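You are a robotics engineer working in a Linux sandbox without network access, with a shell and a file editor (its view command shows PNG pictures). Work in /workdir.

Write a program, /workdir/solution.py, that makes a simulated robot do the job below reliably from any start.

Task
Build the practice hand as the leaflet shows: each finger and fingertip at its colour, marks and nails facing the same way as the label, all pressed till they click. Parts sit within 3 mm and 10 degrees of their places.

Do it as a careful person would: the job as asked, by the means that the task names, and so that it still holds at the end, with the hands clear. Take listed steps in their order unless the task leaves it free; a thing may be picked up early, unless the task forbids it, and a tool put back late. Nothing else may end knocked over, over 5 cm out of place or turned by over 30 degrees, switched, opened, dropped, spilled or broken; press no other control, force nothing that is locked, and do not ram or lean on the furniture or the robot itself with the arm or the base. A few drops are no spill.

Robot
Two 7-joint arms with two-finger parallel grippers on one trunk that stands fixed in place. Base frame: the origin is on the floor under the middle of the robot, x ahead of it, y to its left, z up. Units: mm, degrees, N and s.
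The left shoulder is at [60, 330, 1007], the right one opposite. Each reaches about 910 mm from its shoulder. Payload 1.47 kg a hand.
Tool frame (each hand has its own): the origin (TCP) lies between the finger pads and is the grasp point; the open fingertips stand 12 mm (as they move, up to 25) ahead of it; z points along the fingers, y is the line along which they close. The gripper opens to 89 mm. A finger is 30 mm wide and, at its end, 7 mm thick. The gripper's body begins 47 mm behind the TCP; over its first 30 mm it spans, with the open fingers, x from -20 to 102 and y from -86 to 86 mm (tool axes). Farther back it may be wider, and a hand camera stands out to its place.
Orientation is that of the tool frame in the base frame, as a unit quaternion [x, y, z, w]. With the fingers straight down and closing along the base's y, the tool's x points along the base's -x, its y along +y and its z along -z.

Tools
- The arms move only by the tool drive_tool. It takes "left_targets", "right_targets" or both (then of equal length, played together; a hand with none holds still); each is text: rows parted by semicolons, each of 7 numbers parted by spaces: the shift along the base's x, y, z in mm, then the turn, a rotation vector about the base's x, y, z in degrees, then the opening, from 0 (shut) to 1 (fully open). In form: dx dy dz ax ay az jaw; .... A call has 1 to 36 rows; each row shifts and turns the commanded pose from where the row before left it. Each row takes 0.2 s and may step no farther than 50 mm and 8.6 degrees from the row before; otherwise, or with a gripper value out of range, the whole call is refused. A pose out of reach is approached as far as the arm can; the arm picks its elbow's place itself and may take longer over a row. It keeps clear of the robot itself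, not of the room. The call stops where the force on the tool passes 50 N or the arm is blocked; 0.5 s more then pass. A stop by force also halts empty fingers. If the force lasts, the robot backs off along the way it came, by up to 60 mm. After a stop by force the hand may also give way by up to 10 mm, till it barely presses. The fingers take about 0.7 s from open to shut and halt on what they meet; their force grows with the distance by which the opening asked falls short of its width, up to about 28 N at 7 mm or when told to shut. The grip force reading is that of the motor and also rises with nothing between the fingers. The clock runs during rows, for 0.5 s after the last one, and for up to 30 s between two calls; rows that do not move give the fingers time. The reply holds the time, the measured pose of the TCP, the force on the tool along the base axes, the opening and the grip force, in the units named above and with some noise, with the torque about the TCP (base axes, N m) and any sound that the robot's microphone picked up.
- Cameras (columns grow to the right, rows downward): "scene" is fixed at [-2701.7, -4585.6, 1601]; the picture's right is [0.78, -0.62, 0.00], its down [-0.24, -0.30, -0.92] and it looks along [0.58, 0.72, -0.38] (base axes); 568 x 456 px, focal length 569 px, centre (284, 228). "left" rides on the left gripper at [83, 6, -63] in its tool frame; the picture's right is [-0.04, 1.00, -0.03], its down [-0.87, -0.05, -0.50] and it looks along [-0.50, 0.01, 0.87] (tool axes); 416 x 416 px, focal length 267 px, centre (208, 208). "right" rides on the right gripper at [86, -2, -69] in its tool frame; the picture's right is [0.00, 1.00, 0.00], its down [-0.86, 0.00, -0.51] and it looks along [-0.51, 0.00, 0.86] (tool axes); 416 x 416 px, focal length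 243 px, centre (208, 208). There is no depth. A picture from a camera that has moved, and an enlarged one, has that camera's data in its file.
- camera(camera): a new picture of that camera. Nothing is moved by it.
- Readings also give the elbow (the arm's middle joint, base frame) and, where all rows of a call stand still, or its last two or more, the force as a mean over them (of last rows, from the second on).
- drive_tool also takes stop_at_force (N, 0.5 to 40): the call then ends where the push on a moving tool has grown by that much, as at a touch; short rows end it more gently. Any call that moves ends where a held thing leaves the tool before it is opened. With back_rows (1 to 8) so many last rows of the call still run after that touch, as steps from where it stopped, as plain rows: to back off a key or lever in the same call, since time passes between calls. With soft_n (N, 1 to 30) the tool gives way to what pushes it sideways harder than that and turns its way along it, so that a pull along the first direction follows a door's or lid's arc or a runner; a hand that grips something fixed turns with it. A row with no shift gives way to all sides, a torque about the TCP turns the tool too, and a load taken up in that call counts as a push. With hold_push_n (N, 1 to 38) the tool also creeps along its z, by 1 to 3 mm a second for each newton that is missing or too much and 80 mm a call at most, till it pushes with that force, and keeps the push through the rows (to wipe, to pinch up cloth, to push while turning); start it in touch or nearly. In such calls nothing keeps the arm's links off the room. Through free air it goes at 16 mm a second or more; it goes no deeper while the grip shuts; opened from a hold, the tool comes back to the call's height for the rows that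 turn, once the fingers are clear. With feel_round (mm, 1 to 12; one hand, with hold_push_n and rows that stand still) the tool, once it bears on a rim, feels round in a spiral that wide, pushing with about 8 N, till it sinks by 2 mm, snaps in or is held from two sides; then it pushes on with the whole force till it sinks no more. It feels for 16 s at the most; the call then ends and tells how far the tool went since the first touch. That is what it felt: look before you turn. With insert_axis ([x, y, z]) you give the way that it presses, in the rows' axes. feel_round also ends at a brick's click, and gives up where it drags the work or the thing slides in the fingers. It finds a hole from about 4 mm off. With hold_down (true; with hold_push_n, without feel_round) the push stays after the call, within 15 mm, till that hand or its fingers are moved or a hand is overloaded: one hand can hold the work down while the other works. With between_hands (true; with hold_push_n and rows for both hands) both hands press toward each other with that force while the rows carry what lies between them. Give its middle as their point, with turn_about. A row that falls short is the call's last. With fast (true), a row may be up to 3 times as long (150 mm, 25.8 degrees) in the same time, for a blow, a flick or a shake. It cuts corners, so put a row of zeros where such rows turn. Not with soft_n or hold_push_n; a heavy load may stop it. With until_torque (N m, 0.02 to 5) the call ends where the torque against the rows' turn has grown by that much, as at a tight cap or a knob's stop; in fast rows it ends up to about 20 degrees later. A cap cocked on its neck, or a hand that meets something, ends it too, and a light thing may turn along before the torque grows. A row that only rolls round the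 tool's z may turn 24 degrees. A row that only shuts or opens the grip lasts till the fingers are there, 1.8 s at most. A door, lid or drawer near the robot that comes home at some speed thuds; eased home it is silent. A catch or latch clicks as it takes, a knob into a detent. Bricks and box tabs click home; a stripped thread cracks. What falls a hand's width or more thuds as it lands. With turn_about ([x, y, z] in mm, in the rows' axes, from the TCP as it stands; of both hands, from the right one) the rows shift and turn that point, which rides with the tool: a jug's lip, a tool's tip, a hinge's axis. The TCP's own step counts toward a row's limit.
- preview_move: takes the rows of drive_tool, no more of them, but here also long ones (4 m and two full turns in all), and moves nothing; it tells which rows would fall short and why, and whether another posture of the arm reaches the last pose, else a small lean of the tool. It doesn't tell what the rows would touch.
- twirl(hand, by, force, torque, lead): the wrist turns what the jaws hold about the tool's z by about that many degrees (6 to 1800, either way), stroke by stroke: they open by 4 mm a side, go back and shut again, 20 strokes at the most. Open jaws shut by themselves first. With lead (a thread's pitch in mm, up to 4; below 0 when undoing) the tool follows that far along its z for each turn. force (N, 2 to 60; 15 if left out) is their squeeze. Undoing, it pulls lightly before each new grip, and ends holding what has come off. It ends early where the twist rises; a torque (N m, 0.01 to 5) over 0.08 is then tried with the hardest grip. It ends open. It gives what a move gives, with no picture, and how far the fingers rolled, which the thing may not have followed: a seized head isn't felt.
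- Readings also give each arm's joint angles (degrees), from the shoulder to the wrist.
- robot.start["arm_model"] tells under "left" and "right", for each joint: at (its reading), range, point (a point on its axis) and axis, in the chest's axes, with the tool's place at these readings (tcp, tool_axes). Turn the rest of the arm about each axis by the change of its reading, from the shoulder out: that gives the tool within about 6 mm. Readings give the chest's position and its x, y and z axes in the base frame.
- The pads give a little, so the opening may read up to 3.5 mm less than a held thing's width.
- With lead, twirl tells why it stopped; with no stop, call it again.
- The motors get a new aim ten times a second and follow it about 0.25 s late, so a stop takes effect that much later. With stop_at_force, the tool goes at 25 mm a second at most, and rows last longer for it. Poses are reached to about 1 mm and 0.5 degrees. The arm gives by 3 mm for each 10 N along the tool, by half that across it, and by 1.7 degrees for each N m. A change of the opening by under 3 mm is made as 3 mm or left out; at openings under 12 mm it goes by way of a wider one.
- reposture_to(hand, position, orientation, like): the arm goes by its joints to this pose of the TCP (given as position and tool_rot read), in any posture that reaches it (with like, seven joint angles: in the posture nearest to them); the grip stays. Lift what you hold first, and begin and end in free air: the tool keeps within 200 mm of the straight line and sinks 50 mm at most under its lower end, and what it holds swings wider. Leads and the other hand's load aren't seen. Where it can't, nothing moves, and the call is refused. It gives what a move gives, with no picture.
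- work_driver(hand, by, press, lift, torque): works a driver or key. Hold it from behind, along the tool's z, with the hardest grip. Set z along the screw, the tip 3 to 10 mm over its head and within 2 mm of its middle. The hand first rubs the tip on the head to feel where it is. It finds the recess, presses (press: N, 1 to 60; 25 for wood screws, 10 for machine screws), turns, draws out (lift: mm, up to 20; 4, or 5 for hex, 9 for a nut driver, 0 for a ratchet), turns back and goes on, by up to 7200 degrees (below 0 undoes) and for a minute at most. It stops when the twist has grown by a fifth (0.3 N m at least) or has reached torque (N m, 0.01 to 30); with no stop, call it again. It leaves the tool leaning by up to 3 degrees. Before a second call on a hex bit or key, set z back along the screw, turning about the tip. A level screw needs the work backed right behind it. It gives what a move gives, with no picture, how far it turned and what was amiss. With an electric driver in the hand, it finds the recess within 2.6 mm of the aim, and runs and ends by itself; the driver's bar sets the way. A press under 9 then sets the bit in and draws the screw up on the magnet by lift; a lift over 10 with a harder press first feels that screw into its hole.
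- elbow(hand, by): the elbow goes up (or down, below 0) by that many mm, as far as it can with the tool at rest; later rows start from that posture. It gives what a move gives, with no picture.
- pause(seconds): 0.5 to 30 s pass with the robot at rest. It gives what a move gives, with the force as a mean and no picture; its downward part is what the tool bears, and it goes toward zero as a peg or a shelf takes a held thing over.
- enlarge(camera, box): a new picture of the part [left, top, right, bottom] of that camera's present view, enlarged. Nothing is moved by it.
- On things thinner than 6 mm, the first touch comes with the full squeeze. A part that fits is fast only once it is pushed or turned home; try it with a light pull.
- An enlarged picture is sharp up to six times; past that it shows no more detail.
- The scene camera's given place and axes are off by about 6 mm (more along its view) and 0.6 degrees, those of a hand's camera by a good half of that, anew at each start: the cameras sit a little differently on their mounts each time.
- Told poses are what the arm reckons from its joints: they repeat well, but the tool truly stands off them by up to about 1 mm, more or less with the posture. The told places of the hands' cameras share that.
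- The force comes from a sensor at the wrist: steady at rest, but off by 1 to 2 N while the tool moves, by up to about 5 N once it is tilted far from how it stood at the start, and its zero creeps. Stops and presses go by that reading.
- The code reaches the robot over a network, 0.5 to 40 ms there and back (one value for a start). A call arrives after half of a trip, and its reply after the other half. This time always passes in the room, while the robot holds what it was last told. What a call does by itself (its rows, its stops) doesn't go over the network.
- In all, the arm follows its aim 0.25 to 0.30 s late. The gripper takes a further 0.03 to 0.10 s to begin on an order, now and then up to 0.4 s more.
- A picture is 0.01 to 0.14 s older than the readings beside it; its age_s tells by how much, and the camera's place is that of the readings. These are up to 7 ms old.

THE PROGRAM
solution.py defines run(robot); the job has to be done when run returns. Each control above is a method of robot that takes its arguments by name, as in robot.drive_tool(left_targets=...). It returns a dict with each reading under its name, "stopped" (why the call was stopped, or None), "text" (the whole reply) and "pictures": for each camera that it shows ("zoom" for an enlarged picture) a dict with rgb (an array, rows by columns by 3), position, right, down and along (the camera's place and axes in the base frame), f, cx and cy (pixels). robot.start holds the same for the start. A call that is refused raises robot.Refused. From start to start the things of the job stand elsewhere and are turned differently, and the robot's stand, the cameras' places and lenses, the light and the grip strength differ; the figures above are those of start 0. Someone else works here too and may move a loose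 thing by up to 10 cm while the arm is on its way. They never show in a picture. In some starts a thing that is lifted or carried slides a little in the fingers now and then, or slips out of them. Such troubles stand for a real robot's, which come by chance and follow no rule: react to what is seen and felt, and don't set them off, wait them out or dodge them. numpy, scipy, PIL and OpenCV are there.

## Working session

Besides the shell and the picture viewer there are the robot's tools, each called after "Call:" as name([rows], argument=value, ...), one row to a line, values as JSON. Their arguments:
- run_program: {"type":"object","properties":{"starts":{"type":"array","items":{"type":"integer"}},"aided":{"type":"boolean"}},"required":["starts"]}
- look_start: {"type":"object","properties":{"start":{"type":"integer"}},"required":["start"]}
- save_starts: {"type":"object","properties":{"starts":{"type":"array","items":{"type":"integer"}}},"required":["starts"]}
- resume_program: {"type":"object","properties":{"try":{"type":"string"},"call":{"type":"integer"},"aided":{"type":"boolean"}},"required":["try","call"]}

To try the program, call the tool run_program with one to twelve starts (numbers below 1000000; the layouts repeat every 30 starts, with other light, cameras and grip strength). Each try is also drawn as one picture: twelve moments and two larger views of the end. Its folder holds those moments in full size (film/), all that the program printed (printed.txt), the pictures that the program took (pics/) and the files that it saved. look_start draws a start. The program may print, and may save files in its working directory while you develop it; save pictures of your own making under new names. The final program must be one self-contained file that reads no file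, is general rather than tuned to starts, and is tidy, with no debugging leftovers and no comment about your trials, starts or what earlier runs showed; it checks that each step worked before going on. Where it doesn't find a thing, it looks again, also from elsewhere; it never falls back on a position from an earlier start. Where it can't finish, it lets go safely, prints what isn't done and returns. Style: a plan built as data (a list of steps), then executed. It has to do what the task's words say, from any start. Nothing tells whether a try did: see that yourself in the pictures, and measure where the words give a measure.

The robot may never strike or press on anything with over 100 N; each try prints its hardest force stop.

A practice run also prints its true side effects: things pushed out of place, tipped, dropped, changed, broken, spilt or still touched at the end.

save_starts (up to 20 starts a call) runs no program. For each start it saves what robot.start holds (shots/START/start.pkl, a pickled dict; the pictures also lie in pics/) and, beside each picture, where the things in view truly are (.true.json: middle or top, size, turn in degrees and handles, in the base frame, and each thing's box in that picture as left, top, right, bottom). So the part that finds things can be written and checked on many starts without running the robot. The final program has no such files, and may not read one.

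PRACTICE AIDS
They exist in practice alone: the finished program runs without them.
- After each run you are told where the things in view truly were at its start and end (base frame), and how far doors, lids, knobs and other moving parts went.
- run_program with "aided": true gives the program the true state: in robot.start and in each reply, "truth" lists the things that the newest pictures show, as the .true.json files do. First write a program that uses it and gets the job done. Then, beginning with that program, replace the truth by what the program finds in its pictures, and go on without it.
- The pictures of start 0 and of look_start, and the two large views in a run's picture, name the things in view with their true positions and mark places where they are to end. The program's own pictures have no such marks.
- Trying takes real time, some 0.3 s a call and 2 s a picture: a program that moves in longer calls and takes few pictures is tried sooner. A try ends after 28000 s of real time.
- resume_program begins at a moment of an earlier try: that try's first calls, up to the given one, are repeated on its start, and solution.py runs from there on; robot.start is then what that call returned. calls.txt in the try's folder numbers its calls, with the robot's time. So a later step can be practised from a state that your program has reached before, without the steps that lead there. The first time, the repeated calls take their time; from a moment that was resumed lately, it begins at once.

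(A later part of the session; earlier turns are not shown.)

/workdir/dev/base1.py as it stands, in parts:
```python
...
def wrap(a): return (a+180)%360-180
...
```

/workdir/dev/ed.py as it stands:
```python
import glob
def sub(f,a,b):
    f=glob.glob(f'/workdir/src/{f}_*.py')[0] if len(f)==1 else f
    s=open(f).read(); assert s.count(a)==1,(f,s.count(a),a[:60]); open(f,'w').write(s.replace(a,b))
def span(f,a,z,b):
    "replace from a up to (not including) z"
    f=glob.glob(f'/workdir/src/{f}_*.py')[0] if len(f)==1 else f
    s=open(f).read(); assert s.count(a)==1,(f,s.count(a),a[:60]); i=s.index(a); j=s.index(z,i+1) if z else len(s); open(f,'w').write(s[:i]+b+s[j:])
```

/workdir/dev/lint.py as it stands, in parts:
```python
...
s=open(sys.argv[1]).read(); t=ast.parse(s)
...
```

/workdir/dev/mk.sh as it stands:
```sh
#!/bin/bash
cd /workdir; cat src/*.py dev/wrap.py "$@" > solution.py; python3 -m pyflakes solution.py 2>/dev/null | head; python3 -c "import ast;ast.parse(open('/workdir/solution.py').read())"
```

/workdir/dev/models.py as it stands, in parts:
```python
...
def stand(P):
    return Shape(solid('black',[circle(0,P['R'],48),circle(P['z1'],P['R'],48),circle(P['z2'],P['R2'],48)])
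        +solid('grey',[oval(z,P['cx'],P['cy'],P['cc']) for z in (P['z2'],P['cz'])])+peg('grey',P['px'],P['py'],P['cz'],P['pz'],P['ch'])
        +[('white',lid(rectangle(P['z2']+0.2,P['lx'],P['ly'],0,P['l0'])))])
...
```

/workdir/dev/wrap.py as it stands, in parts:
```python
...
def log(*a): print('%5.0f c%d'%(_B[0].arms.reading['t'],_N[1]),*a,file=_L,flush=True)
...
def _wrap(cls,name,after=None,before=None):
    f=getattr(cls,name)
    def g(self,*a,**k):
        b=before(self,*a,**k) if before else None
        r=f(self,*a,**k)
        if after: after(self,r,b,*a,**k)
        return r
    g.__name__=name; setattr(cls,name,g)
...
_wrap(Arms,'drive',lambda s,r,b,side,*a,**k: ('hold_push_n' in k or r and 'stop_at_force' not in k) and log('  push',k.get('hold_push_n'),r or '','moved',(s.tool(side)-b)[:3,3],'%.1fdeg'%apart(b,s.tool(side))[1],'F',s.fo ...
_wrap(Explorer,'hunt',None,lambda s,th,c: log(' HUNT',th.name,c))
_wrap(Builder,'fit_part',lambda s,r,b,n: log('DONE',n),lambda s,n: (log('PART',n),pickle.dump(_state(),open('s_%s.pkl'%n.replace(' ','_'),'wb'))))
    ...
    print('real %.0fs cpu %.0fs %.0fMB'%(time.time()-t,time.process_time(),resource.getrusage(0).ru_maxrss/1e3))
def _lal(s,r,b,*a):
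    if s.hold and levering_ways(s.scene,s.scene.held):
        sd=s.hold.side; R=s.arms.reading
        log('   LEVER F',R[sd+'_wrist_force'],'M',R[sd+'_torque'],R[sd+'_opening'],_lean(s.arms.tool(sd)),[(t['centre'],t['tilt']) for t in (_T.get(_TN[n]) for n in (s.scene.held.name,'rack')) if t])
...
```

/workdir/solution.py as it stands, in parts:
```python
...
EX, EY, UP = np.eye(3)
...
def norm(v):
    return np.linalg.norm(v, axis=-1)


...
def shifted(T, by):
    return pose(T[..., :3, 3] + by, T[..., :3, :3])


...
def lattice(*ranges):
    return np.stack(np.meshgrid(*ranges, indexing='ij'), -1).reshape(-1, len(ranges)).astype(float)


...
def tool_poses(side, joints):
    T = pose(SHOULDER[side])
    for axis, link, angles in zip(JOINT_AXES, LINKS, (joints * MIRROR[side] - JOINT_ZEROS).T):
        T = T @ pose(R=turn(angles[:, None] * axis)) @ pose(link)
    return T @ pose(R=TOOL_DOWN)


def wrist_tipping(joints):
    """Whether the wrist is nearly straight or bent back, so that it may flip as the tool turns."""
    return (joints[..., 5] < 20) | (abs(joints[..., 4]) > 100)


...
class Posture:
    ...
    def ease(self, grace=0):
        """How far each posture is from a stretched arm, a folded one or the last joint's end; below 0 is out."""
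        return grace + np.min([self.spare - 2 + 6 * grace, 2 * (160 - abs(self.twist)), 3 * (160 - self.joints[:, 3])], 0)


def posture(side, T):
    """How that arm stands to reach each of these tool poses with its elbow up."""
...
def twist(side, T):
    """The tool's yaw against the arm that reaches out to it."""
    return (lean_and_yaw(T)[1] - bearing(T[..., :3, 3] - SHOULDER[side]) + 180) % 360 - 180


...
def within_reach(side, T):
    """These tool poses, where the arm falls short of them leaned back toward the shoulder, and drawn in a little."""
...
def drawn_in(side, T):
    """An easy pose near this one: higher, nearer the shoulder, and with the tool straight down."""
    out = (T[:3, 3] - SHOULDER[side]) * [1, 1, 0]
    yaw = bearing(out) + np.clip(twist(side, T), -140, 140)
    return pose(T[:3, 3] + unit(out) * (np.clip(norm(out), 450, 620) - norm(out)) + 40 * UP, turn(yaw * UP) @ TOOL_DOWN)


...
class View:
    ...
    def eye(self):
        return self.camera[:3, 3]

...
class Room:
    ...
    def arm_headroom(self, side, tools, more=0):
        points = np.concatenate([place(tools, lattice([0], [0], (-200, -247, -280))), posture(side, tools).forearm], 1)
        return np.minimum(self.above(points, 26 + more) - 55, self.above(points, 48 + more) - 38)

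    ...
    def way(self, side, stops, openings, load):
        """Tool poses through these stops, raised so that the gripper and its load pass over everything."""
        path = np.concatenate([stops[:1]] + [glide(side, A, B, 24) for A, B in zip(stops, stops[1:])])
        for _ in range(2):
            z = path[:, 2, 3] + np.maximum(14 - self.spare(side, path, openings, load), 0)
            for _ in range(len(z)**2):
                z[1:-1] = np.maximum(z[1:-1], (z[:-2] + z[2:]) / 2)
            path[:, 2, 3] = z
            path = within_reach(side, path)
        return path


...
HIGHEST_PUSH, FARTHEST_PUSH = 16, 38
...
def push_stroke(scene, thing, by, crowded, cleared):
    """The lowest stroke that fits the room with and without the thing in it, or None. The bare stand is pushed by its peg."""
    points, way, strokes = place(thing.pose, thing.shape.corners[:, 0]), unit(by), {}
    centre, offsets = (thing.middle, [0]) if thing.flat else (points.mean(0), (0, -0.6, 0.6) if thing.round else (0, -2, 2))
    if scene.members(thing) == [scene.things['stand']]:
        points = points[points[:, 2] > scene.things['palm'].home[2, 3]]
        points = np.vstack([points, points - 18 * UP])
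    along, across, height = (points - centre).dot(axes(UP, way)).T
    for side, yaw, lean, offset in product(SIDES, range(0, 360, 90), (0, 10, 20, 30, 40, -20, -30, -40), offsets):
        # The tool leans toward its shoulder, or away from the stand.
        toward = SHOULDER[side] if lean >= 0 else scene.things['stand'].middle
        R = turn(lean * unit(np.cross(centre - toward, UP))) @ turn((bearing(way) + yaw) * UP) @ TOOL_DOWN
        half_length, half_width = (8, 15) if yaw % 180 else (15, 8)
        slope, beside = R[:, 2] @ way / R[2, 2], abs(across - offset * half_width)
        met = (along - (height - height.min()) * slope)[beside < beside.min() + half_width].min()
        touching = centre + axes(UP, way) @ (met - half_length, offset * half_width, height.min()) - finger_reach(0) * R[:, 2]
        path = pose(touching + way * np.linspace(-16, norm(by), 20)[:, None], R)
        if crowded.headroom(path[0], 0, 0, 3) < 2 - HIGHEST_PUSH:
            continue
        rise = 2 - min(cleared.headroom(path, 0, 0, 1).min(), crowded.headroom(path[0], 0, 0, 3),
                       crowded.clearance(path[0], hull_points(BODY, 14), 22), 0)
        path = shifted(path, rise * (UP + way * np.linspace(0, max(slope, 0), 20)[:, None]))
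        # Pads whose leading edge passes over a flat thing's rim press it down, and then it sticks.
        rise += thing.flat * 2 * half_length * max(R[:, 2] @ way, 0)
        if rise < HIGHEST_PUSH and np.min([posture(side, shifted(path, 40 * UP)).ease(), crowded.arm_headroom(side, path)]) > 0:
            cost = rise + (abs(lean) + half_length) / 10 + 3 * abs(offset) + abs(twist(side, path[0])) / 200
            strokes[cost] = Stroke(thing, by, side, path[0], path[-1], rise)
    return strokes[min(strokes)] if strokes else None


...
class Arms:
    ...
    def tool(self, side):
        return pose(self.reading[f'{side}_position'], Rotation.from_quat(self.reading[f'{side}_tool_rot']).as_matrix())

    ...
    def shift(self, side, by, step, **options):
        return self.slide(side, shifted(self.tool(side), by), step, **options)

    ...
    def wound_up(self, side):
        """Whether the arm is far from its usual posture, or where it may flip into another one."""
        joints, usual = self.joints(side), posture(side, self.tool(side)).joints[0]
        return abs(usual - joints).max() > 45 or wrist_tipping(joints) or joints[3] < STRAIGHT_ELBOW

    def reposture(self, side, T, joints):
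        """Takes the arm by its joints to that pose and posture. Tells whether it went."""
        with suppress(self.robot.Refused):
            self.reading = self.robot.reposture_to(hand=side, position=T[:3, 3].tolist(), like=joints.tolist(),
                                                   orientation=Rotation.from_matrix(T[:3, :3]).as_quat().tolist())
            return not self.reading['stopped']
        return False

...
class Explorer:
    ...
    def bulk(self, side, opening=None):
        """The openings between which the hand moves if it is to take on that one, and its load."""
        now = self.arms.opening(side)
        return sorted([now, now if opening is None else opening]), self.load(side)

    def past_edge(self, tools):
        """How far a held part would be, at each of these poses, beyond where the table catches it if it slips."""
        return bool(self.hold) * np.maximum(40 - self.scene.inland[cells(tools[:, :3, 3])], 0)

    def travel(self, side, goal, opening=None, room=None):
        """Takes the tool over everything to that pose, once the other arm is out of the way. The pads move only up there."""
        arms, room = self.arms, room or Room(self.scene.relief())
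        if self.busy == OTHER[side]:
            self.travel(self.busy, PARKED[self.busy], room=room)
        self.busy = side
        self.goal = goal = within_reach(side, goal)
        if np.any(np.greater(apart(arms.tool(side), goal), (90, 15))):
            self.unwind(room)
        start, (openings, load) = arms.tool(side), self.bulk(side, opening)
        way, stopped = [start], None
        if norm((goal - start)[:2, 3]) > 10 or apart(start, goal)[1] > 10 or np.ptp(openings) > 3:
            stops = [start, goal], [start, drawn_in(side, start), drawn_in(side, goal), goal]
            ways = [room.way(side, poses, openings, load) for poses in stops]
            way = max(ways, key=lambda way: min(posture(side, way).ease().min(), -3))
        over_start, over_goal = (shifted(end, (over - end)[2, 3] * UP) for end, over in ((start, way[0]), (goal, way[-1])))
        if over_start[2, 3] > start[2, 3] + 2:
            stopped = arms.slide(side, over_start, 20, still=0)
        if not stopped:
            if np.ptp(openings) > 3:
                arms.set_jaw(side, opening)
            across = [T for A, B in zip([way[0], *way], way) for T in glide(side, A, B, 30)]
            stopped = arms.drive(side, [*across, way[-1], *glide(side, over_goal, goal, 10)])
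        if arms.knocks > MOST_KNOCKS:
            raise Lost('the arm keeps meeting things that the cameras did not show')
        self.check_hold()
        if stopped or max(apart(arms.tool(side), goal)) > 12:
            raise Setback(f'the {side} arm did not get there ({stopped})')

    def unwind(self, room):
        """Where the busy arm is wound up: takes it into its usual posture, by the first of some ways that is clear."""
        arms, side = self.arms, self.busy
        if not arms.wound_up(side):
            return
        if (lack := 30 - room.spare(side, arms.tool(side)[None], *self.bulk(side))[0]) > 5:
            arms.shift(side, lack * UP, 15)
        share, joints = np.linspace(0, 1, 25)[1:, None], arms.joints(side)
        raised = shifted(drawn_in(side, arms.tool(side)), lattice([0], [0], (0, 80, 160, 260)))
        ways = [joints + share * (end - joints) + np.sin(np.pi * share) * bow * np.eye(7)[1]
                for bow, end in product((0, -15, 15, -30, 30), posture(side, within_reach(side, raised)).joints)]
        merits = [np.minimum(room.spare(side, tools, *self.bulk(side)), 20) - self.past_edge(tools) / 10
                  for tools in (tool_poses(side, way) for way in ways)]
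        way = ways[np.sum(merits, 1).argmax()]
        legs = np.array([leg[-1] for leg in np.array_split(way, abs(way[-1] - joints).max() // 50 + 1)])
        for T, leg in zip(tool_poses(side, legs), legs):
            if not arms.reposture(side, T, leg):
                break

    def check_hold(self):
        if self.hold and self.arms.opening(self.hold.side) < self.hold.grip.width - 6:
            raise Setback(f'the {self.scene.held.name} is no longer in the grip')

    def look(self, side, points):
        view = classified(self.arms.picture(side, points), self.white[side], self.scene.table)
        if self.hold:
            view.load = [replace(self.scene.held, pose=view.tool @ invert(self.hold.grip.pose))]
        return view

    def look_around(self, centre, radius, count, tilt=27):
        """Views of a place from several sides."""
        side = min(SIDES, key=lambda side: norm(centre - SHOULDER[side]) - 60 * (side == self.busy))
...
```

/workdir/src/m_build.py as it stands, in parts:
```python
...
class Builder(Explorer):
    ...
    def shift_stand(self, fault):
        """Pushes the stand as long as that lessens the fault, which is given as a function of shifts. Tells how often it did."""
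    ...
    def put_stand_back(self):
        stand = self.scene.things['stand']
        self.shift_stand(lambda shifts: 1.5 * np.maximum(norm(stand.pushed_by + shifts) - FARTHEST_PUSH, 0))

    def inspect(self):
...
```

```bash
cd /workdir; tail -32 runs/050_start83/log.txt | cut -c1-200; tail -32 runs/050_start83/trace.txt | cut -c1-150
```

```text
 1552 c658   inhand v140 0.37 d[-1.1 -0.6  0. ] r[-1.2  1.5  1.2] err[-1  0  0]
 1556 c659   feel 3.8 {'beyond': 8, 'slow': 10} off [0.5 0.6 3.8] F [-1.1  0.7  1.4]
 1558 c660   jaw 33 -> 32.5 F [-0.9  0.6  1.1]
 1560 c661  grip left w17 lean 0 twist -122 padend [0.  0.  1.5] total 4.0
 1562 c663   jaw 57 -> 56.4 F [-0.6  0.4  0.8]
 1570 c665   see v141 purple tip 0.60  d[1.5 0.5 0. ] r[-0.3  0.  -0.2] err[-1 -1  0]
 1570 c665  grip left w17 lean 0 twist -122 padend [0.  0.  1.5] total 4.0
 1574 c667   jaw 33 -> 32.5 F [-0.4  0.7 -0.2]
 1578 c668   feel -1.1 {'beyond': np.float64(5.347215542314984)} off [ 0.  -1.  -1.1] F [-0.6  0.4  2.3]
 1581 c670   jaw 0 -> 16.8 F [-0.4  0.6 -0.2]
 1581 c671   inhand v142 0.54 d[0.7 0.8 0.1] r[ 0.5 -1.7  3.2] err[0 0 0]
 1585 c673  next home [653.1 224.2 957.6] z[  0   0 100] yaw171 lean 1 twist -3 cam high
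 1591 c675   see v143 stand 0.44  d[ 0.1  0.3 -0.1] r[ 0. -0. -0.] 
 1594 c677   inhand v144 0.45 d[-0.7  0.  -0. ] r[-0.7  3.  -2.7] err[ 0  0 -1]
 1594 c677   refine purple finger d[ 0.   0.  -0.3] r[-0.   0.   0.3]
 1599 c679   feel 7.9 {'beyond': 2, 'slow': 30} off [ 0.4 -0.1  7.9] F [-0.3  0.7  0.5]
 1602 c680   push 10  moved [-0.2  0.3 -3.4] 0.3deg F [-0.1  0.9  9.6] op 16.8
 1602 c681    ! ['heard: snap']
 1605 c681   push 16  moved [-0.4  0.1 -4.2] 0.6deg F [-0.4  1.  15.3] op 16.8
 1609 c682   push 3  moved [0.1 0.  0.1] 0.6deg F [1.9 0.4 2.8] op 16.8
 1610 c683   jaw 33 -> 32.5 F [ 0.2  0.4 -0.4]
 1612 c684 DONE purple tip
 1614 c686   jaw 0 -> 0.0 F [-0.1  0.3  0. ]
 1624 c688   feel None {'beyond': 0} off [-0.   0.4  0.5] F [-0.5  0.1  0.1]
 1633 c692  HUNT stand [672.3 220.7 790.2]
 1634 c694    REPOSTURE [  9 -19   0 118  -3  36 -87] got [  6   4   3 135  -4   6 -87] [608.8, 236.0, 927.6] stopped (left hand): the force on the tool passed its limit at 61 N (the readings are from
 1638 c696   jaw 89 -> 88.4 F [-0.4  0.1  0. ]
 1652 c703   see v147 stand 0.70  d[3.2 0.7 0.6] r[0.1 0.1 0.3] 
 1652 c703  PUSHED stand [ 7.9 -1.4  0. ] [ 5.  -1.6  0.6]
 1668 c709   see v150 stand 0.69  d[-0.7 -0.2  0.3] r[-0.  -0.   0.1] 
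 1668 c710    REPOSTURE [  8  -7   6 116 -15  51 126] got [  6  -7   9 116 -15  51 126] [576.9, 234.9, 1063.5] 
 1676 c711    REPOSTURE [ 14   5   0  91   0  83 113] got [  6   6   9  92  -1  83 114] [550.3, 206.2, 1083.0] 
673 drive left [619.5, 352.5, 841.3] [ -13   25   12  106   -7   49 -118] [-0.2, 0.4, -0.3] 16.8
674 drive left [653.0, 223.6, 1054.9] [ 8 26  3 69 -2 84 -2] [-0.2, 0.5, -0.6] 16.8
676 drive left [653.0, 224.1, 1008.9] [ 8 25  3 78 -2 76 -2] [-0.1, 0.6, -0.2] 16.8
678 drive left [653.7, 224.1, 999.5] [ 8 28  3 74 -1 80  1] [-0.4, 0.6, -0.6] 16.8
679 drive left [653.8, 224.2, 993.3] [ 8 28  3 75 -1 79  1] [-0.3, 0.7, 0.5] 16.8
680 drive left [653.6, 224.5, 989.9] [ 8 28  3 76 -1 78  1] [-0.1, 0.9, 9.6] 16.8
681 drive left [653.2, 224.6, 985.7] [ 8 27  3 77 -1 77  1] [-0.4, 1.0, 15.3] 16.8
682 drive left [653.3, 224.6, 985.8] [ 8 28  3 76 -1 78  1] [1.9, 0.4, 2.8] 16.8
683 drive left [651.6, 224.4, 982.5] [ 8 28  3 76 -1 78  1] [0.2, 0.4, -0.4] 32.5
684 drive left [651.3, 224.9, 1028.6] [ 8 28  3 68 -1 86  1] [-0.2, 0.9, -0.4] 32.5
685 drive left [651.5, 225.1, 1035.3] [ 8 29  3 66 -1 87  1] [0.1, 0.4, 0.1] 32.5
686 drive left [651.5, 225.1, 1035.8] [ 8 29  3 66 -1 87  1] [-0.1, 0.3, 0.0] 0.0
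687 drive left [567.2, 239.7, 829.6] [  7  12   2 143  -4  -5 -87] [-0.5, 0.0, 0.2] 0.0
688 drive left [567.3, 239.7, 795.0] [ 11  18  -2 143  -4 -11 -86] [-0.5, 0.1, 0.1] 0.0
689 drive left [586.5, 236.0, 794.5] [  8  20   0 138  -6  -8 -86] [-10.5, 1.3, 4.3] 0.0
690 drive left [591.4, 235.0, 793.9] [ 10  21  -1 137  -5  -8 -85] [-10.3, 1.4, 4.0] 0.0
691 drive left [578.9, 237.2, 794.0] [ 10  20  -1 140  -5 -10 -85] [-0.2, -0.1, -0.3] 0.0
692 drive left [578.8, 236.8, 824.0] [  9  14   0 141  -6  -6 -85] [-0.7, 0.4, 0.1] 0.0
693 drive left [578.3, 237.0, 832.5] [  8  13   1 141  -6  -4 -85] [-0.3, 0.3, 0.1] 0.0
694 repos left [608.8, 236.0, 927.6] [  6   4   3 135  -4   6 -87] [-4.7, -0.6, -1.4] 0.3
695 drive left [609.8, 235.8, 1011.4] [  6  -4   4 129  -1  20 -89] [-0.6, 0.5, 0.1] 0.0
696 drive left [609.9, 235.8, 1011.4] [  6  -4   4 129  -1  20 -89] [-0.4, 0.1, 0.0] 88.4
697 drive left [650.0, 197.0, 970.2] [ 11  27   7  81 -15  73 -97] [0.1, 0.7, -0.2] 88.4
699 drive left [650.6, 198.0, 978.7] [ 11  27   7  80 -15  74 -98] [0.4, 0.5, -0.5] 88.4
700 drive left [658.1, 352.7, 925.2] [ -24   32   13   85   29   72 -151] [-0.8, 0.6, 0.4] 88.4
702 drive left [681.3, 297.0, 958.2] [ -4  39  -3  65  26  86 -31] [-0.8, 0.6, 0.3] 88.4
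704 drive left [594.1, 105.2, 1033.3] [ 40  20  -3  88 -38  79   9] [-0.3, 0.2, -1.2] 88.4
706 drive left [671.7, 316.9, 1065.1] [  0  28 -17  69  41  90  38] [-1.1, 0.2, 1.0] 88.4
708 drive left [550.2, 206.5, 1043.6] [  3 -18  12 140 -30  19 140] [-0.2, 0.0, 0.2] 88.4
710 repos left [576.9, 234.9, 1063.5] [  6  -7   9 116 -15  51 126] [-0.4, 0.2, 0.0] 88.4
711 repos left [550.3, 206.2, 1083.0] [  6   6   9  92  -1  83 114] [-0.3, -0.6, 0.6] 88.4
712 drive left [330.4, 419.1, 1119.8] [  7 -38 -16 123 -10  94  -6] [0.0, 0.8, -0.5] 88.4
```

```bash
cd /workdir; python3 - <<'EOF'
exec(open('dev/ed.py').read())
span('l',"    def unwind(self","    def check_hold",'''    def unwind(self, room):
        """Where the busy arm is wound up: raises it till there is a clear way into its usual posture, and takes it there."""
        arms, side = self.arms, self.busy
        if not arms.wound_up(side):
            return
        lack = 30 - room.spare(side, arms.tool(side)[None], *self.bulk(side))[0]
        for _ in range(4):
            if lack > 5:
                arms.shift(side, lack * UP, 15)
            way, spare = self.unwinding(room)
            if spare > 0:
                break
            lack = min(25 - spare, 60)
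        legs = np.array([leg[-1] for leg in np.array_split(way, abs(way[-1] - arms.joints(side)).max() // 50 + 1)])
        for T, leg in zip(tool_poses(side, legs), legs):
            if not arms.reposture(side, T, leg):
                break

    def unwinding(self, room):
        """The joint angles along the clearest of some ways into the usual posture, and the least room to spare on it."""
        arms, side = self.arms, self.busy
        share, joints = np.linspace(0, 1, 25)[1:, None], arms.joints(side)
        raised = shifted(drawn_in(side, arms.tool(side)), lattice([0], [0], (0, 80, 160, 260)))
        ways = [joints + share * (end - joints) + np.sin(np.pi * share) * bow * np.eye(7)[1]
                for bow, end in product((0, -15, 15, -30, 30), posture(side, within_reach(side, raised)).joints)]
        tracks = [tool_poses(side, way) for way in ways]
        spares = np.minimum([room.spare(side, tools, *self.bulk(side)) for tools in tracks], 20)
        best = np.sum(spares - [self.past_edge(tools) / 10 for tools in tracks], 1).argmax()
        return ways[best], spares[best].min()

''')
sub('j','''        if rise < HIGHEST_PUSH and np.min([posture(side, shifted(path, 40 * UP)).ease(), crowded.arm_headroom(side, path)]) > 0:
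            cost = rise + (abs(lean) + half_length) / 10 + 3 * abs(offset) + abs(twist(side, path[0])) / 200
''','''        arm = posture(side, shifted(path, 40 * UP))
        if rise < HIGHEST_PUSH and np.min([arm.ease(), crowded.arm_headroom(side, path)]) > 0:
            cost = rise + (abs(lean) + half_length) / 10 + 3 * (abs(offset) + wrist_tipping(arm.joints[0])) + abs(arm.twist[0]) / 200
''')
sub('m','''        self.shift_stand(lambda shifts: 1.5 * np.maximum(norm(stand.pushed_by + shifts) - FARTHEST_PUSH, 0))
''','''        if norm(stand.pushed_by) > FARTHEST_PUSH + 7:
            self.shift_stand(lambda shifts: 1.5 * np.maximum(norm(stand.pushed_by + shifts) - FARTHEST_PUSH, 0))
''')
sub('i',"for A, B in zip(stops, stops[1:])])","for A, B in pairwise(stops)])")
sub('l',"for A, B in zip([way[0], *way], way) for","for A, B in pairwise([way[0], *way]) for")
sub('dev/wrap.py',"_wrap(Explorer,'hunt'","_wrap(Explorer,'unwinding',lambda s,r,b,*a: r[1]<=0 and log('   UNWIND spare %.0f'%r[1],s.arms.tool(s.busy)[:3,3]))\n_wrap(Explorer,'hunt'")
span('dev/wrap.py',"def _lal",None,"")
EOF
dev/mk.sh; python3 dev/lint.py solution.py | head; cp -r src /tmp/src_056
```

```text
unused import os
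unused attr __name__
unused local _init b
unused local _init r
unused local _pic b
2403 lines 126688 bytes {120: 78, 130: 24, 135: 18, 140: 12}
no doc: ['_Count', '__init__', '__getattr__', 'g']
```

Call:
run_program(starts=[110,111,112,113,114,115,116,117,118,119,142,148], aided=true)

```text
start 110: the program ran to its end; ended at 1230 s after 535 calls; force stops 0; side effects: none; picture: runs/056_start110/film.png
truly, at the start (base frame, mm): practice hand stand middle [599.0, 315.0, 783.0], turned 15.0 degrees; plastic palm middle [481.0, 566.0, 782.0], turned 39.0 degrees; plastic thumb middle [709.0, 57.0, 769.0], turned -68.0 degrees; plastic index finger middle [686.0, 169.0, 772.0], turned 69.0 degrees; plastic long finger middle [627.0, -2.0, 807.0], turned -80.0 degrees; plastic ring finger middle [623.0, 148.0, 804.0], turned -95.0 degrees; plastic little finger middle [624.0, 98.0, 797.0], turned 87.0 degrees; red fingertip middle [577.0, 144.0, 774.0], turned -64.0 degrees; yellow fingertip middle [590.0, -78.0, 768.0], turned -75.0 degrees; teal fingertip middle [584.0, 221.0, 774.0], turned 99.0 degrees; purple fingertip middle [586.0, 47.0, 774.0], turned 153.0 degrees; pink fingertip middle [572.0, 110.0, 774.0], turned -91.0 degrees; pink parts board middle [584.0, 97.0, 769.0], turned -89.0 degrees; grey parts board middle [514.0, 505.0, 769.0], turned -99.0 degrees
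truly, at the end (base frame, mm): practice hand stand middle [598.0, 314.0, 783.0], turned 14.0 degrees; plastic palm middle [583.0, 311.0, 840.0], turned 14.0 degrees; plastic thumb middle [533.0, 299.0, 868.0], turned 14.0 degrees; plastic index finger middle [565.0, 306.0, 920.0], turned 14.0 degrees; plastic long finger middle [587.0, 312.0, 924.0], turned 16.0 degrees; plastic ring finger middle [609.0, 317.0, 922.0], turned 13.0 degrees; plastic little finger middle [632.0, 322.0, 914.0], turned 13.0 degrees; red fingertip middle [533.0, 298.0, 904.0], turned 15.0 degrees; yellow fingertip middle [565.0, 306.0, 964.0], turned 15.0 degrees; teal fingertip middle [587.0, 311.0, 973.0], turned 15.0 degrees; purple fingertip middle [609.0, 316.0, 968.0], turned 17.0 degrees; pink fingertip middle [632.0, 322.0, 953.0], turned 13.0 degrees; grey parts board middle [514.0, 505.0, 769.0], turned -99.0 degrees
truly, parts that move: acetone pump slides from 0 (shut) to 8 (open) mm: -0 at the start, -0 to -0 on the way, -0 at the end
palm: there was no room to take it
pink tip: the pink tip is no longer in the grip
All steps are done.
real 1737s cpu 236s 299MB

start 111: the program ran to its end; ended at 1451 s after 623 calls; force stops 0; side effects: none; picture: runs/056_start111/film.png
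truly, at the start (base frame, mm): practice hand stand middle [612.0, 41.0, 784.0], turned -82.0 degrees; plastic palm middle [609.0, 248.0, 781.0], turned 64.0 degrees; plastic thumb middle [606.0, -123.0, 775.0], turned -73.0 degrees; plastic index finger middle [690.0, -100.0, 803.0], turned 92.0 degrees; plastic long finger middle [670.0, -300.0, 807.0], turned -93.0 degrees; plastic ring finger middle [665.0, -155.0, 804.0], turned 91.0 degrees; plastic little finger middle [764.0, -248.0, 769.0], turned -32.0 degrees; red fingertip middle [655.0, -82.0, 775.0], turned -172.0 degrees; yellow fingertip middle [612.0, -363.0, 769.0], turned -45.0 degrees; teal fingertip middle [656.0, -246.0, 775.0], turned 110.0 degrees; purple fingertip middle [575.0, -169.0, 775.0], turned 176.0 degrees; pink fingertip middle [630.0, -155.0, 775.0], turned -153.0 degrees; grey parts board middle [723.0, 235.0, 770.0], turned -131.0 degrees; pink parts board middle [653.0, -201.0, 770.0], turned -88.0 degrees
truly, at the end (base frame, mm): practice hand stand middle [613.0, 41.0, 784.0], turned -82.0 degrees; plastic palm middle [611.0, 56.0, 841.0], turned -82.0 degrees; plastic thumb middle [604.0, 107.0, 869.0], turned -81.0 degrees; plastic index finger middle [608.0, 75.0, 921.0], turned -82.0 degrees; plastic long finger middle [611.0, 52.0, 925.0], turned -81.0 degrees; plastic ring finger middle [614.0, 29.0, 923.0], turned -83.0 degrees; plastic little finger middle [617.0, 7.0, 915.0], turned -81.0 degrees; red fingertip middle [603.0, 108.0, 905.0], turned -83.0 degrees; yellow fingertip middle [608.0, 75.0, 965.0], turned -82.0 degrees; teal fingertip middle [611.0, 52.0, 974.0], turned -82.0 degrees; purple fingertip middle [614.0, 29.0, 969.0], turned -82.0 degrees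; pink fingertip middle [617.0, 7.0, 954.0], turned -82.0 degrees
palm: the palm is no longer in the grip
teal finger: it has shifted in the grip
teal tip: it has shifted in the grip
purple tip: it has shifted in the grip
purple tip: the purple tip is no longer in the grip
All steps are done.
real 1932s cpu 258s 288MB

start 112: the program ran to its end; ended at 1812 s after 761 calls; force stops 0; side effects: ph ring tip on the floor; picture: runs/056_start112/film.png
truly, at the start (base frame, mm): practice hand stand middle [679.0, -3.0, 792.0], turned 144.0 degrees; plastic palm middle [729.0, 217.0, 791.0], turned 60.0 degrees; plastic thumb middle [659.0, -216.0, 783.0], turned -16.0 degrees; plastic index finger middle [779.0, -203.0, 777.0], turned 125.0 degrees; plastic long finger middle [684.0, -345.0, 816.0], turned -97.0 degrees; plastic ring finger middle [703.0, -196.0, 813.0], turned 85.0 degrees; plastic little finger middle [696.0, -246.0, 806.0], turned 173.0 degrees; red fingertip middle [576.0, -254.0, 783.0], turned -179.0 degrees; yellow fingertip middle [633.0, -383.0, 777.0], turned -100.0 degrees; teal fingertip middle [581.0, -170.0, 783.0], turned -118.0 degrees; purple fingertip middle [591.0, -136.0, 783.0], turned -5.0 degrees; pink fingertip middle [617.0, -236.0, 792.0], turned -97.0 degrees; pink parts board middle [657.0, -241.0, 778.0], turned -97.0 degrees
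truly, at the end (base frame, mm): practice hand stand middle [626.0, -18.0, 792.0], turned 153.0 degrees; plastic palm middle [640.0, -25.0, 849.0], turned 153.0 degrees; plastic thumb middle [686.0, -48.0, 876.0], turned 154.0 degrees; plastic long finger middle [636.0, -23.0, 933.0], turned 153.0 degrees; plastic ring finger middle [616.0, -12.0, 930.0], turned 152.0 degrees; plastic little finger middle [595.0, -2.0, 923.0], turned 152.0 degrees; red fingertip middle [686.0, -47.0, 912.0], turned 154.0 degrees; teal fingertip middle [636.0, -22.0, 982.0], turned 154.0 degrees; purple fingertip middle [296.0, -177.0, 26.0], turned -81.0 degrees; pink fingertip middle [596.0, -2.0, 962.0], turned 153.0 degrees
truly, parts that move: acetone pump slides from 0 (shut) to 8 (open) mm: -0 at the start, -0 to -0 on the way, -0 at the end
yellow finger: it has shifted in the grip
pink finger: the rack hangs on it
pink finger: it would not go in
pink finger: it has shifted in the grip
purple tip: the purple tip is no longer in the grip
Stopped: the purple tip is nowhere to be seen. Not done: fit part purple tip, put stand back, inspect
real 2205s cpu 255s 310MB

start 113: the program ran to its end; ended at 1782 s after 741 calls; force stops 0; side effects: none; picture: runs/056_start113/film.png
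truly, at the start (base frame, mm): practice hand stand middle [709.0, 214.0, 791.0], turned 160.0 degrees; plastic palm middle [579.0, 471.0, 790.0], turned 155.0 degrees; plastic thumb middle [669.0, -77.0, 782.0], turned -47.0 degrees; plastic index finger middle [760.0, 59.0, 782.0], turned 176.0 degrees; plastic ring finger middle [719.0, 22.0, 812.0], turned -99.0 degrees; plastic little finger middle [676.0, 6.0, 782.0], turned 136.0 degrees; red fingertip middle [644.0, 16.0, 791.0], turned 85.0 degrees; yellow fingertip middle [574.0, -141.0, 782.0], turned -68.0 degrees; teal fingertip middle [590.0, 120.0, 776.0], turned 67.0 degrees; purple fingertip middle [608.0, 6.0, 782.0], turned 110.0 degrees; pink fingertip middle [633.0, -30.0, 782.0], turned 140.0 degrees
truly, at the end (base frame, mm): practice hand stand middle [668.0, 221.0, 791.0], turned 170.0 degrees; plastic palm middle [684.0, 219.0, 848.0], turned 170.0 degrees; plastic thumb middle [734.0, 209.0, 875.0], turned 170.0 degrees; plastic index finger middle [702.0, 215.0, 927.0], turned 170.0 degrees; plastic long finger middle [680.0, 219.0, 932.0], turned 169.0 degrees; plastic ring finger middle [657.0, 223.0, 929.0], turned 169.0 degrees; plastic little finger middle [634.0, 228.0, 922.0], turned 168.0 degrees; red fingertip middle [734.0, 210.0, 912.0], turned 170.0 degrees; yellow fingertip middle [703.0, 216.0, 972.0], turned 169.0 degrees; teal fingertip middle [680.0, 220.0, 980.0], turned 169.0 degrees; purple fingertip middle [657.0, 224.0, 975.0], turned 169.0 degrees; pink fingertip middle [635.0, 228.0, 961.0], turned 169.0 degrees
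truly, parts that move: acetone pump slides from 0 (shut) to 8 (open) mm: -0 at the start, -0 to -0 on the way, -0 at the end
yellow finger: there was no room to take it
pink finger: there was no room to take it
All steps are done.
real 2257s cpu 298s 347MB

start 114: the program ran to its end; ended at 1317 s after 532 calls; force stops 0; side effects: none; picture: runs/056_start114/film.png
truly, at the start (base frame, mm): practice hand stand middle [615.0, 125.0, 781.0], turned -99.0 degrees; plastic palm middle [568.0, 365.0, 780.0], turned 107.0 degrees; plastic thumb middle [757.0, -1.0, 767.0], turned -171.0 degrees; plastic index finger middle [672.0, -30.0, 800.0], turned -83.0 degrees; plastic long finger middle [697.0, -229.0, 805.0], turned -83.0 degrees; plastic ring finger middle [679.0, -80.0, 802.0], turned -87.0 degrees; plastic little finger middle [661.0, -139.0, 772.0], turned -3.0 degrees; red fingertip middle [634.0, -86.0, 772.0], turned -67.0 degrees; yellow fingertip middle [621.0, -147.0, 772.0], turned -39.0 degrees; teal fingertip middle [590.0, -12.0, 781.0], turned 87.0 degrees; purple fingertip middle [611.0, -189.0, 781.0], turned -83.0 degrees; pink fingertip middle [633.0, -255.0, 772.0], turned 61.0 degrees; pink parts board middle [645.0, -134.0, 767.0], turned -83.0 degrees; grey parts board middle [547.0, 321.0, 767.0], turned -90.0 degrees
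truly, at the end (base frame, mm): practice hand stand middle [615.0, 126.0, 781.0], turned -97.0 degrees; plastic palm middle [617.0, 141.0, 838.0], turned -97.0 degrees; plastic thumb middle [623.0, 192.0, 865.0], turned -98.0 degrees; plastic index finger middle [619.0, 160.0, 917.0], turned -96.0 degrees; plastic long finger middle [617.0, 137.0, 922.0], turned -98.0 degrees; plastic ring finger middle [614.0, 114.0, 919.0], turned -97.0 degrees; plastic little finger middle [611.0, 92.0, 912.0], turned -96.0 degrees; red fingertip middle [623.0, 193.0, 902.0], turned -99.0 degrees; yellow fingertip middle [619.0, 161.0, 962.0], turned -97.0 degrees; teal fingertip middle [616.0, 137.0, 971.0], turned -97.0 degrees; purple fingertip middle [613.0, 115.0, 966.0], turned -97.0 degrees; pink fingertip middle [611.0, 92.0, 951.0], turned -97.0 degrees; practice hand leaflet middle [504.0, 683.0, 890.0], turned -77.0 degrees; grey parts board middle [547.0, 321.0, 767.0], turned -90.0 degrees
truly, parts that move: acetone pump slides from 0 (shut) to 8 (open) mm: -0 at the start, -0 to -0 on the way, -0 at the end
palm: it has shifted in the grip
pink finger: there was no room to take it
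All steps are done.
real 1785s cpu 232s 341MB

start 115: the program ran to its end; ended at 1337 s after 563 calls; force stops 0; side effects: none; picture: runs/056_start115/film.png
truly, at the start (base frame, mm): practice hand stand middle [639.0, -20.0, 775.0], turned 177.0 degrees; plastic palm middle [660.0, 175.0, 814.0], turned -164.0 degrees; plastic thumb middle [612.0, -333.0, 767.0], turned 123.0 degrees; plastic index finger middle [645.0, -158.0, 767.0], turned -30.0 degrees; plastic long finger middle [646.0, -366.0, 799.0], turned -97.0 degrees; plastic ring finger middle [665.0, -217.0, 797.0], turned -97.0 degrees; plastic little finger middle [623.0, -256.0, 767.0], turned 179.0 degrees; red fingertip middle [527.0, -189.0, 759.0], turned 123.0 degrees; yellow fingertip middle [541.0, -335.0, 766.0], turned 8.0 degrees; teal fingertip middle [564.0, -164.0, 766.0], turned -53.0 degrees; purple fingertip middle [494.0, -257.0, 760.0], turned -41.0 degrees; pink fingertip middle [545.0, -233.0, 766.0], turned 174.0 degrees; grey parts board middle [624.0, 207.0, 761.0], turned -101.0 degrees; pink parts board middle [619.0, -261.0, 762.0], turned -97.0 degrees
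truly, at the end (base frame, mm): practice hand stand middle [597.0, -32.0, 775.0], turned -177.0 degrees; plastic palm middle [613.0, -31.0, 832.0], turned -177.0 degrees; plastic thumb middle [664.0, -29.0, 860.0], turned -177.0 degrees; plastic index finger middle [632.0, -30.0, 912.0], turned -177.0 degrees; plastic long finger middle [609.0, -32.0, 916.0], turned -178.0 degrees; plastic ring finger middle [586.0, -33.0, 914.0], turned -177.0 degrees; plastic little finger middle [563.0, -34.0, 906.0], turned -177.0 degrees; red fingertip middle [665.0, -28.0, 896.0], turned -180.0 degrees; yellow fingertip middle [632.0, -30.0, 956.0], turned -178.0 degrees; teal fingertip middle [609.0, -31.0, 965.0], turned -177.0 degrees; purple fingertip middle [585.0, -32.0, 960.0], turned -177.0 degrees; pink fingertip middle [563.0, -33.0, 945.0], turned -174.0 degrees
truly, parts that move: acetone pump slides from 0 (shut) to 8 (open) mm: -0 at the start, -0 to -0 on the way, -0 at the end
yellow finger: the yellow finger is no longer in the grip
purple finger: it has shifted in the grip
All steps are done.
real 1847s cpu 240s 286MB

start 116: the program ran to its end; ended at 1305 s after 559 calls; force stops 0; side effects: none; picture: runs/056_start116/film.png
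truly, at the start (base frame, mm): practice hand stand middle [593.0, 259.0, 780.0], turned 53.0 degrees; plastic palm middle [491.0, 510.0, 780.0], turned 79.0 degrees; plastic thumb middle [667.0, -102.0, 766.0], turned -72.0 degrees; plastic index finger middle [629.0, 151.0, 800.0], turned -73.0 degrees; plastic long finger middle [692.0, -39.0, 804.0], turned -72.0 degrees; plastic ring finger middle [645.0, 103.0, 802.0], turned 101.0 degrees; plastic little finger middle [748.0, 70.0, 766.0], turned 156.0 degrees; red fingertip middle [582.0, 63.0, 781.0], turned 94.0 degrees; yellow fingertip middle [627.0, 29.0, 771.0], turned 27.0 degrees; teal fingertip middle [658.0, -61.0, 771.0], turned 150.0 degrees; purple fingertip middle [577.0, 9.0, 771.0], turned 97.0 degrees; pink fingertip middle [584.0, 103.0, 771.0], turned -173.0 degrees; grey parts board middle [507.0, 444.0, 766.0], turned -84.0 degrees; pink parts board middle [622.0, 44.0, 767.0], turned -72.0 degrees; gel brush middle [730.0, 242.0, 762.0], turned -80.0 degrees; practice nail middle [772.0, 421.0, 768.0], turned -86.0 degrees
truly, at the end (base frame, mm): practice hand stand middle [593.0, 259.0, 780.0], turned 53.0 degrees; plastic palm middle [584.0, 247.0, 837.0], turned 53.0 degrees; plastic thumb middle [553.0, 206.0, 865.0], turned 52.0 degrees; plastic index finger middle [572.0, 232.0, 917.0], turned 54.0 degrees; plastic long finger middle [586.0, 250.0, 922.0], turned 54.0 degrees; plastic ring finger middle [600.0, 269.0, 919.0], turned 54.0 degrees; plastic little finger middle [614.0, 287.0, 912.0], turned 52.0 degrees; red fingertip middle [553.0, 206.0, 902.0], turned 52.0 degrees; yellow fingertip middle [573.0, 232.0, 961.0], turned 54.0 degrees; teal fingertip middle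 [587.0, 250.0, 970.0], turned 56.0 degrees; purple fingertip middle [601.0, 269.0, 965.0], turned 55.0 degrees; pink fingertip middle [615.0, 287.0, 950.0], turned 52.0 degrees; grey parts board middle [507.0, 444.0, 766.0], turned -84.0 degrees
truly, parts that move: acetone pump slides from 0 (shut) to 8 (open) mm: -0 at the start, -0 to -0 on the way, -0 at the end
All steps are done.
real 1780s cpu 240s 296MB

start 117: the program ran to its end; ended at 1621 s after 685 calls; force stops 0; side effects: ph little tip on the floor; picture: runs/056_start117/film.png
truly, at the start (base frame, mm): practice hand stand middle [680.0, 11.0, 786.0], turned -118.0 degrees; plastic palm middle [727.0, 150.0, 785.0], turned 180.0 degrees; plastic thumb middle [609.0, -358.0, 774.0], turned -29.0 degrees; plastic index finger middle [697.0, -110.0, 774.0], turned 82.0 degrees; plastic long finger middle [651.0, -302.0, 810.0], turned -85.0 degrees; plastic ring finger middle [637.0, -153.0, 807.0], turned -85.0 degrees; plastic little finger middle [670.0, -204.0, 777.0], turned 28.0 degrees; red fingertip middle [526.0, -228.0, 777.0], turned -105.0 degrees; yellow fingertip middle [569.0, -332.0, 786.0], turned 89.0 degrees; teal fingertip middle [608.0, -188.0, 777.0], turned 142.0 degrees; purple fingertip middle [573.0, -143.0, 777.0], turned -18.0 degrees; pink fingertip middle [520.0, -139.0, 777.0], turned -120.0 degrees; pink parts board middle [602.0, -206.0, 772.0], turned -85.0 degrees; grey parts board middle [696.0, 233.0, 772.0], turned -118.0 degrees
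truly, at the end (base frame, mm): practice hand stand middle [655.0, -4.0, 786.0], turned -117.0 degrees; plastic palm middle [662.0, 10.0, 843.0], turned -117.0 degrees; plastic index finger middle [671.0, 27.0, 922.0], turned -118.0 degrees; plastic long finger middle [660.0, 6.0, 927.0], turned -117.0 degrees; plastic ring finger middle [650.0, -14.0, 924.0], turned -117.0 degrees; plastic little finger middle [640.0, -35.0, 917.0], turned -115.0 degrees; red fingertip middle [685.0, 56.0, 906.0], turned -117.0 degrees; teal fingertip middle [660.0, 6.0, 975.0], turned -116.0 degrees; purple fingertip middle [577.0, -238.0, 777.0], turned -23.0 degrees; pink fingertip middle [483.0, -587.0, 11.0], turned -150.0 degrees
truly, parts that move: acetone pump slides from 0 (shut) to 8 (open) mm: -0 at the start, -0 to -0 on the way, -0 at the end
purple finger: it has shifted in the grip
red tip: the red tip is no longer in the grip
pink tip: the pink tip is no longer in the grip
Stopped: the pink tip is nowhere to be seen. Not done: fit part pink tip, fit part purple tip, put stand back, inspect
real 2003s cpu 259s 305MB

start 118: the program ran to its end; ended at 1784 s after 766 calls; force stops 0; side effects: none; picture: runs/056_start118/film.png
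truly, at the start (base frame, mm): practice hand stand middle [666.0, -2.0, 790.0], turned -43.0 degrees; plastic palm middle [719.0, 117.0, 829.0], turned -14.0 degrees; plastic thumb middle [597.0, -231.0, 775.0], turned 143.0 degrees; plastic index finger middle [803.0, -142.0, 781.0], turned 48.0 degrees; plastic long finger middle [726.0, -353.0, 814.0], turned -8.0 degrees; plastic ring finger middle [746.0, -205.0, 811.0], turned -98.0 degrees; plastic little finger middle [710.0, -249.0, 781.0], turned -29.0 degrees; red fingertip middle [694.0, -300.0, 781.0], turned -119.0 degrees; yellow fingertip middle [637.0, -196.0, 781.0], turned 157.0 degrees; teal fingertip middle [641.0, -116.0, 781.0], turned 104.0 degrees; purple fingertip middle [663.0, -322.0, 781.0], turned 18.0 degrees; pink fingertip middle [670.0, -231.0, 781.0], turned -151.0 degrees; grey parts board middle [744.0, 179.0, 776.0], turned -96.0 degrees; pink parts board middle [700.0, -249.0, 776.0], turned -98.0 degrees
truly, at the end (base frame, mm): practice hand stand middle [645.0, -34.0, 790.0], turned -36.0 degrees; plastic palm middle [632.0, -25.0, 847.0], turned -36.0 degrees; plastic thumb middle [590.0, 5.0, 875.0], turned -36.0 degrees; plastic index finger middle [616.0, -14.0, 927.0], turned -36.0 degrees; plastic long finger middle [635.0, -27.0, 931.0], turned -34.0 degrees; plastic ring finger middle [654.0, -41.0, 929.0], turned -35.0 degrees; plastic little finger middle [673.0, -54.0, 921.0], turned -35.0 degrees; red fingertip middle [589.0, 5.0, 911.0], turned -36.0 degrees; yellow fingertip middle [616.0, -14.0, 971.0], turned -37.0 degrees; teal fingertip middle [635.0, -28.0, 980.0], turned -35.0 degrees; purple fingertip middle [654.0, -41.0, 975.0], turned -35.0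 degrees; pink fingertip middle [673.0, -55.0, 960.0], turned -36.0 degrees
truly, parts that move: acetone pump slides from 0 (shut) to 8 (open) mm: -0 at the start, -0 to -0 on the way, -0 at the end
yellow finger: there was no room to take it
All steps are done.
real 2336s cpu 355s 344MB

start 119: the program ran to its end; ended at 1210 s after 519 calls; force stops 0; side effects: none; picture: runs/056_start119/film.png
truly, at the start (base frame, mm): practice hand stand middle [544.0, 158.0, 782.0], turned 104.0 degrees; plastic palm middle [559.0, 412.0, 782.0], turned 39.0 degrees; plastic thumb middle [738.0, -12.0, 768.0], turned -165.0 degrees; plastic index finger middle [602.0, 26.0, 774.0], turned -17.0 degrees; plastic long finger middle [647.0, -171.0, 806.0], turned -86.0 degrees; plastic ring finger middle [637.0, -21.0, 804.0], turned -86.0 degrees; plastic little finger middle [673.0, -73.0, 774.0], turned -172.0 degrees; red fingertip middle [540.0, -99.0, 773.0], turned 33.0 degrees; yellow fingertip middle [593.0, -186.0, 773.0], turned -53.0 degrees; teal fingertip middle [511.0, 11.0, 773.0], turned -81.0 degrees; purple fingertip middle [571.0, -137.0, 773.0], turned -150.0 degrees; pink fingertip middle [581.0, -100.0, 773.0], turned -30.0 degrees; pink parts board middle [601.0, -74.0, 769.0], turned -86.0 degrees; grey parts board middle [532.0, 367.0, 768.0], turned -92.0 degrees; practice nail middle [712.0, 286.0, 770.0], turned -63.0 degrees
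truly, at the end (base frame, mm): practice hand stand middle [544.0, 157.0, 782.0], turned 103.0 degrees; plastic palm middle [548.0, 142.0, 839.0], turned 103.0 degrees; plastic thumb middle [559.0, 92.0, 867.0], turned 104.0 degrees; plastic index finger middle [552.0, 124.0, 919.0], turned 102.0 degrees; plastic long finger middle [547.0, 146.0, 923.0], turned 101.0 degrees; plastic ring finger middle [542.0, 168.0, 921.0], turned 105.0 degrees; plastic little finger middle [536.0, 191.0, 913.0], turned 103.0 degrees; red fingertip middle [560.0, 92.0, 903.0], turned 103.0 degrees; yellow fingertip middle [552.0, 123.0, 963.0], turned 102.0 degrees; teal fingertip middle [547.0, 146.0, 972.0], turned 103.0 degrees; purple fingertip middle [542.0, 169.0, 967.0], turned 104.0 degrees; pink fingertip middle [537.0, 191.0, 952.0], turned 102.0 degrees; grey parts board middle [532.0, 367.0, 768.0], turned -92.0 degrees; practice hand leaflet middle [463.0, 708.0, 892.0], turned -83.0 degrees
All steps are done.
real 1710s cpu 226s 300MB

start 142: the program ran to its end; ended at 1630 s after 690 calls; force stops 0; side effects: ph thumb tip on the floor; picture: runs/056_start142/film.png
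truly, at the start (base frame, mm): practice hand stand middle [679.0, -3.0, 792.0], turned 144.0 degrees; plastic palm middle [729.0, 217.0, 791.0], turned 60.0 degrees; plastic thumb middle [659.0, -216.0, 783.0], turned -16.0 degrees; plastic index finger middle [779.0, -203.0, 777.0], turned 125.0 degrees; plastic long finger middle [684.0, -345.0, 816.0], turned -97.0 degrees; plastic ring finger middle [703.0, -196.0, 813.0], turned 85.0 degrees; plastic little finger middle [696.0, -246.0, 806.0], turned 173.0 degrees; red fingertip middle [576.0, -254.0, 783.0], turned -179.0 degrees; yellow fingertip middle [633.0, -383.0, 777.0], turned -100.0 degrees; teal fingertip middle [581.0, -170.0, 783.0], turned -118.0 degrees; purple fingertip middle [591.0, -136.0, 783.0], turned -5.0 degrees; pink fingertip middle [617.0, -236.0, 792.0], turned -97.0 degrees; pink parts board middle [657.0, -241.0, 778.0], turned -97.0 degrees; cotton pad middle [836.0, -359.0, 772.0], its own corners [[809.0, -327.0, 771.0], [804.0, -376.0, 771.0], [863.0, -391.0, 772.0], [868.0, -341.0, 772.0]], 100% lying open; cotton pad middle [827.0, -427.0, 772.0], its own corners [[795.0, -400.0, 771.0], [799.0, -450.0, 771.0], [859.0, -454.0, 771.0], [856.0, -404.0, 771.0]], 100% lying open; instrument tray middle [752.0, -590.0, 784.0], turned -50.0 degrees
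truly, at the end (base frame, mm): practice hand stand middle [637.0, -18.0, 792.0], turned 143.0 degrees; plastic palm middle [649.0, -27.0, 849.0], turned 143.0 degrees; plastic thumb middle [691.0, -58.0, 876.0], turned 146.0 degrees; plastic index finger middle [664.0, -39.0, 928.0], turned 144.0 degrees; plastic long finger middle [646.0, -25.0, 933.0], turned 143.0 degrees; plastic ring finger middle [628.0, -11.0, 930.0], turned 143.0 degrees; plastic little finger middle [609.0, 3.0, 923.0], turned 143.0 degrees; red fingertip middle [488.0, -61.0, 17.0], turned 64.0 degrees; teal fingertip middle [647.0, -24.0, 982.0], turned 145.0 degrees; purple fingertip middle [612.0, -141.0, 783.0], turned -5.0 degrees; pink fingertip middle [618.0, -238.0, 792.0], turned -98.0 degrees
truly, parts that move: acetone pump slides from 0 (shut) to 8 (open) mm: -0 at the start, -0 to -0 on the way, -0 at the end
yellow finger: the yellow finger is no longer in the grip
red finger: the red finger is no longer in the grip
pink finger: the rack hangs on it
pink finger: it has shifted in the grip
Stopped: the red tip is nowhere to be seen. Not done: fit part red tip, fit part pink tip, fit part purple tip, put stand back, inspect
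real 1989s cpu 260s 308MB

start 148: the program ran to its end; ended at 1661 s after 708 calls; force stops 0; side effects: none; picture: runs/056_start148/film.png
truly, at the start (base frame, mm): practice hand stand middle [666.0, -2.0, 790.0], turned -43.0 degrees; plastic palm middle [719.0, 117.0, 829.0], turned -14.0 degrees; plastic thumb middle [597.0, -231.0, 775.0], turned 143.0 degrees; plastic index finger middle [803.0, -142.0, 781.0], turned 48.0 degrees; plastic long finger middle [726.0, -353.0, 814.0], turned -8.0 degrees; plastic ring finger middle [746.0, -205.0, 811.0], turned -98.0 degrees; plastic little finger middle [710.0, -249.0, 781.0], turned -29.0 degrees; red fingertip middle [694.0, -300.0, 781.0], turned -119.0 degrees; yellow fingertip middle [637.0, -196.0, 781.0], turned 157.0 degrees; teal fingertip middle [641.0, -116.0, 781.0], turned 104.0 degrees; purple fingertip middle [663.0, -322.0, 781.0], turned 18.0 degrees; pink fingertip middle [670.0, -231.0, 781.0], turned -151.0 degrees
truly, at the end (base frame, mm): practice hand stand middle [650.0, -35.0, 790.0], turned -34.0 degrees; plastic palm middle [637.0, -26.0, 847.0], turned -34.0 degrees; plastic thumb middle [595.0, 3.0, 875.0], turned -34.0 degrees; plastic index finger middle [621.0, -15.0, 927.0], turned -34.0 degrees; plastic long finger middle [640.0, -28.0, 931.0], turned -35.0 degrees; plastic ring finger middle [659.0, -41.0, 929.0], turned -35.0 degrees; plastic little finger middle [678.0, -54.0, 921.0], turned -34.0 degrees; red fingertip middle [594.0, 3.0, 911.0], turned -37.0 degrees; yellow fingertip middle [621.0, -15.0, 971.0], turned -35.0 degrees; teal fingertip middle [640.0, -28.0, 980.0], turned -34.0 degrees; purple fingertip middle [659.0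, -41.0, 975.0], turned -34.0 degrees; pink fingertip middle [678.0, -55.0, 960.0], turned -35.0 degrees
truly, parts that move: acetone pump slides from 0 (shut) to 8 (open) mm: -0 at the start, -0 to -0 on the way, -0 at the end
yellow finger: it has shifted in the grip
All steps are done.
real 2150s cpu 289s 295MB
```

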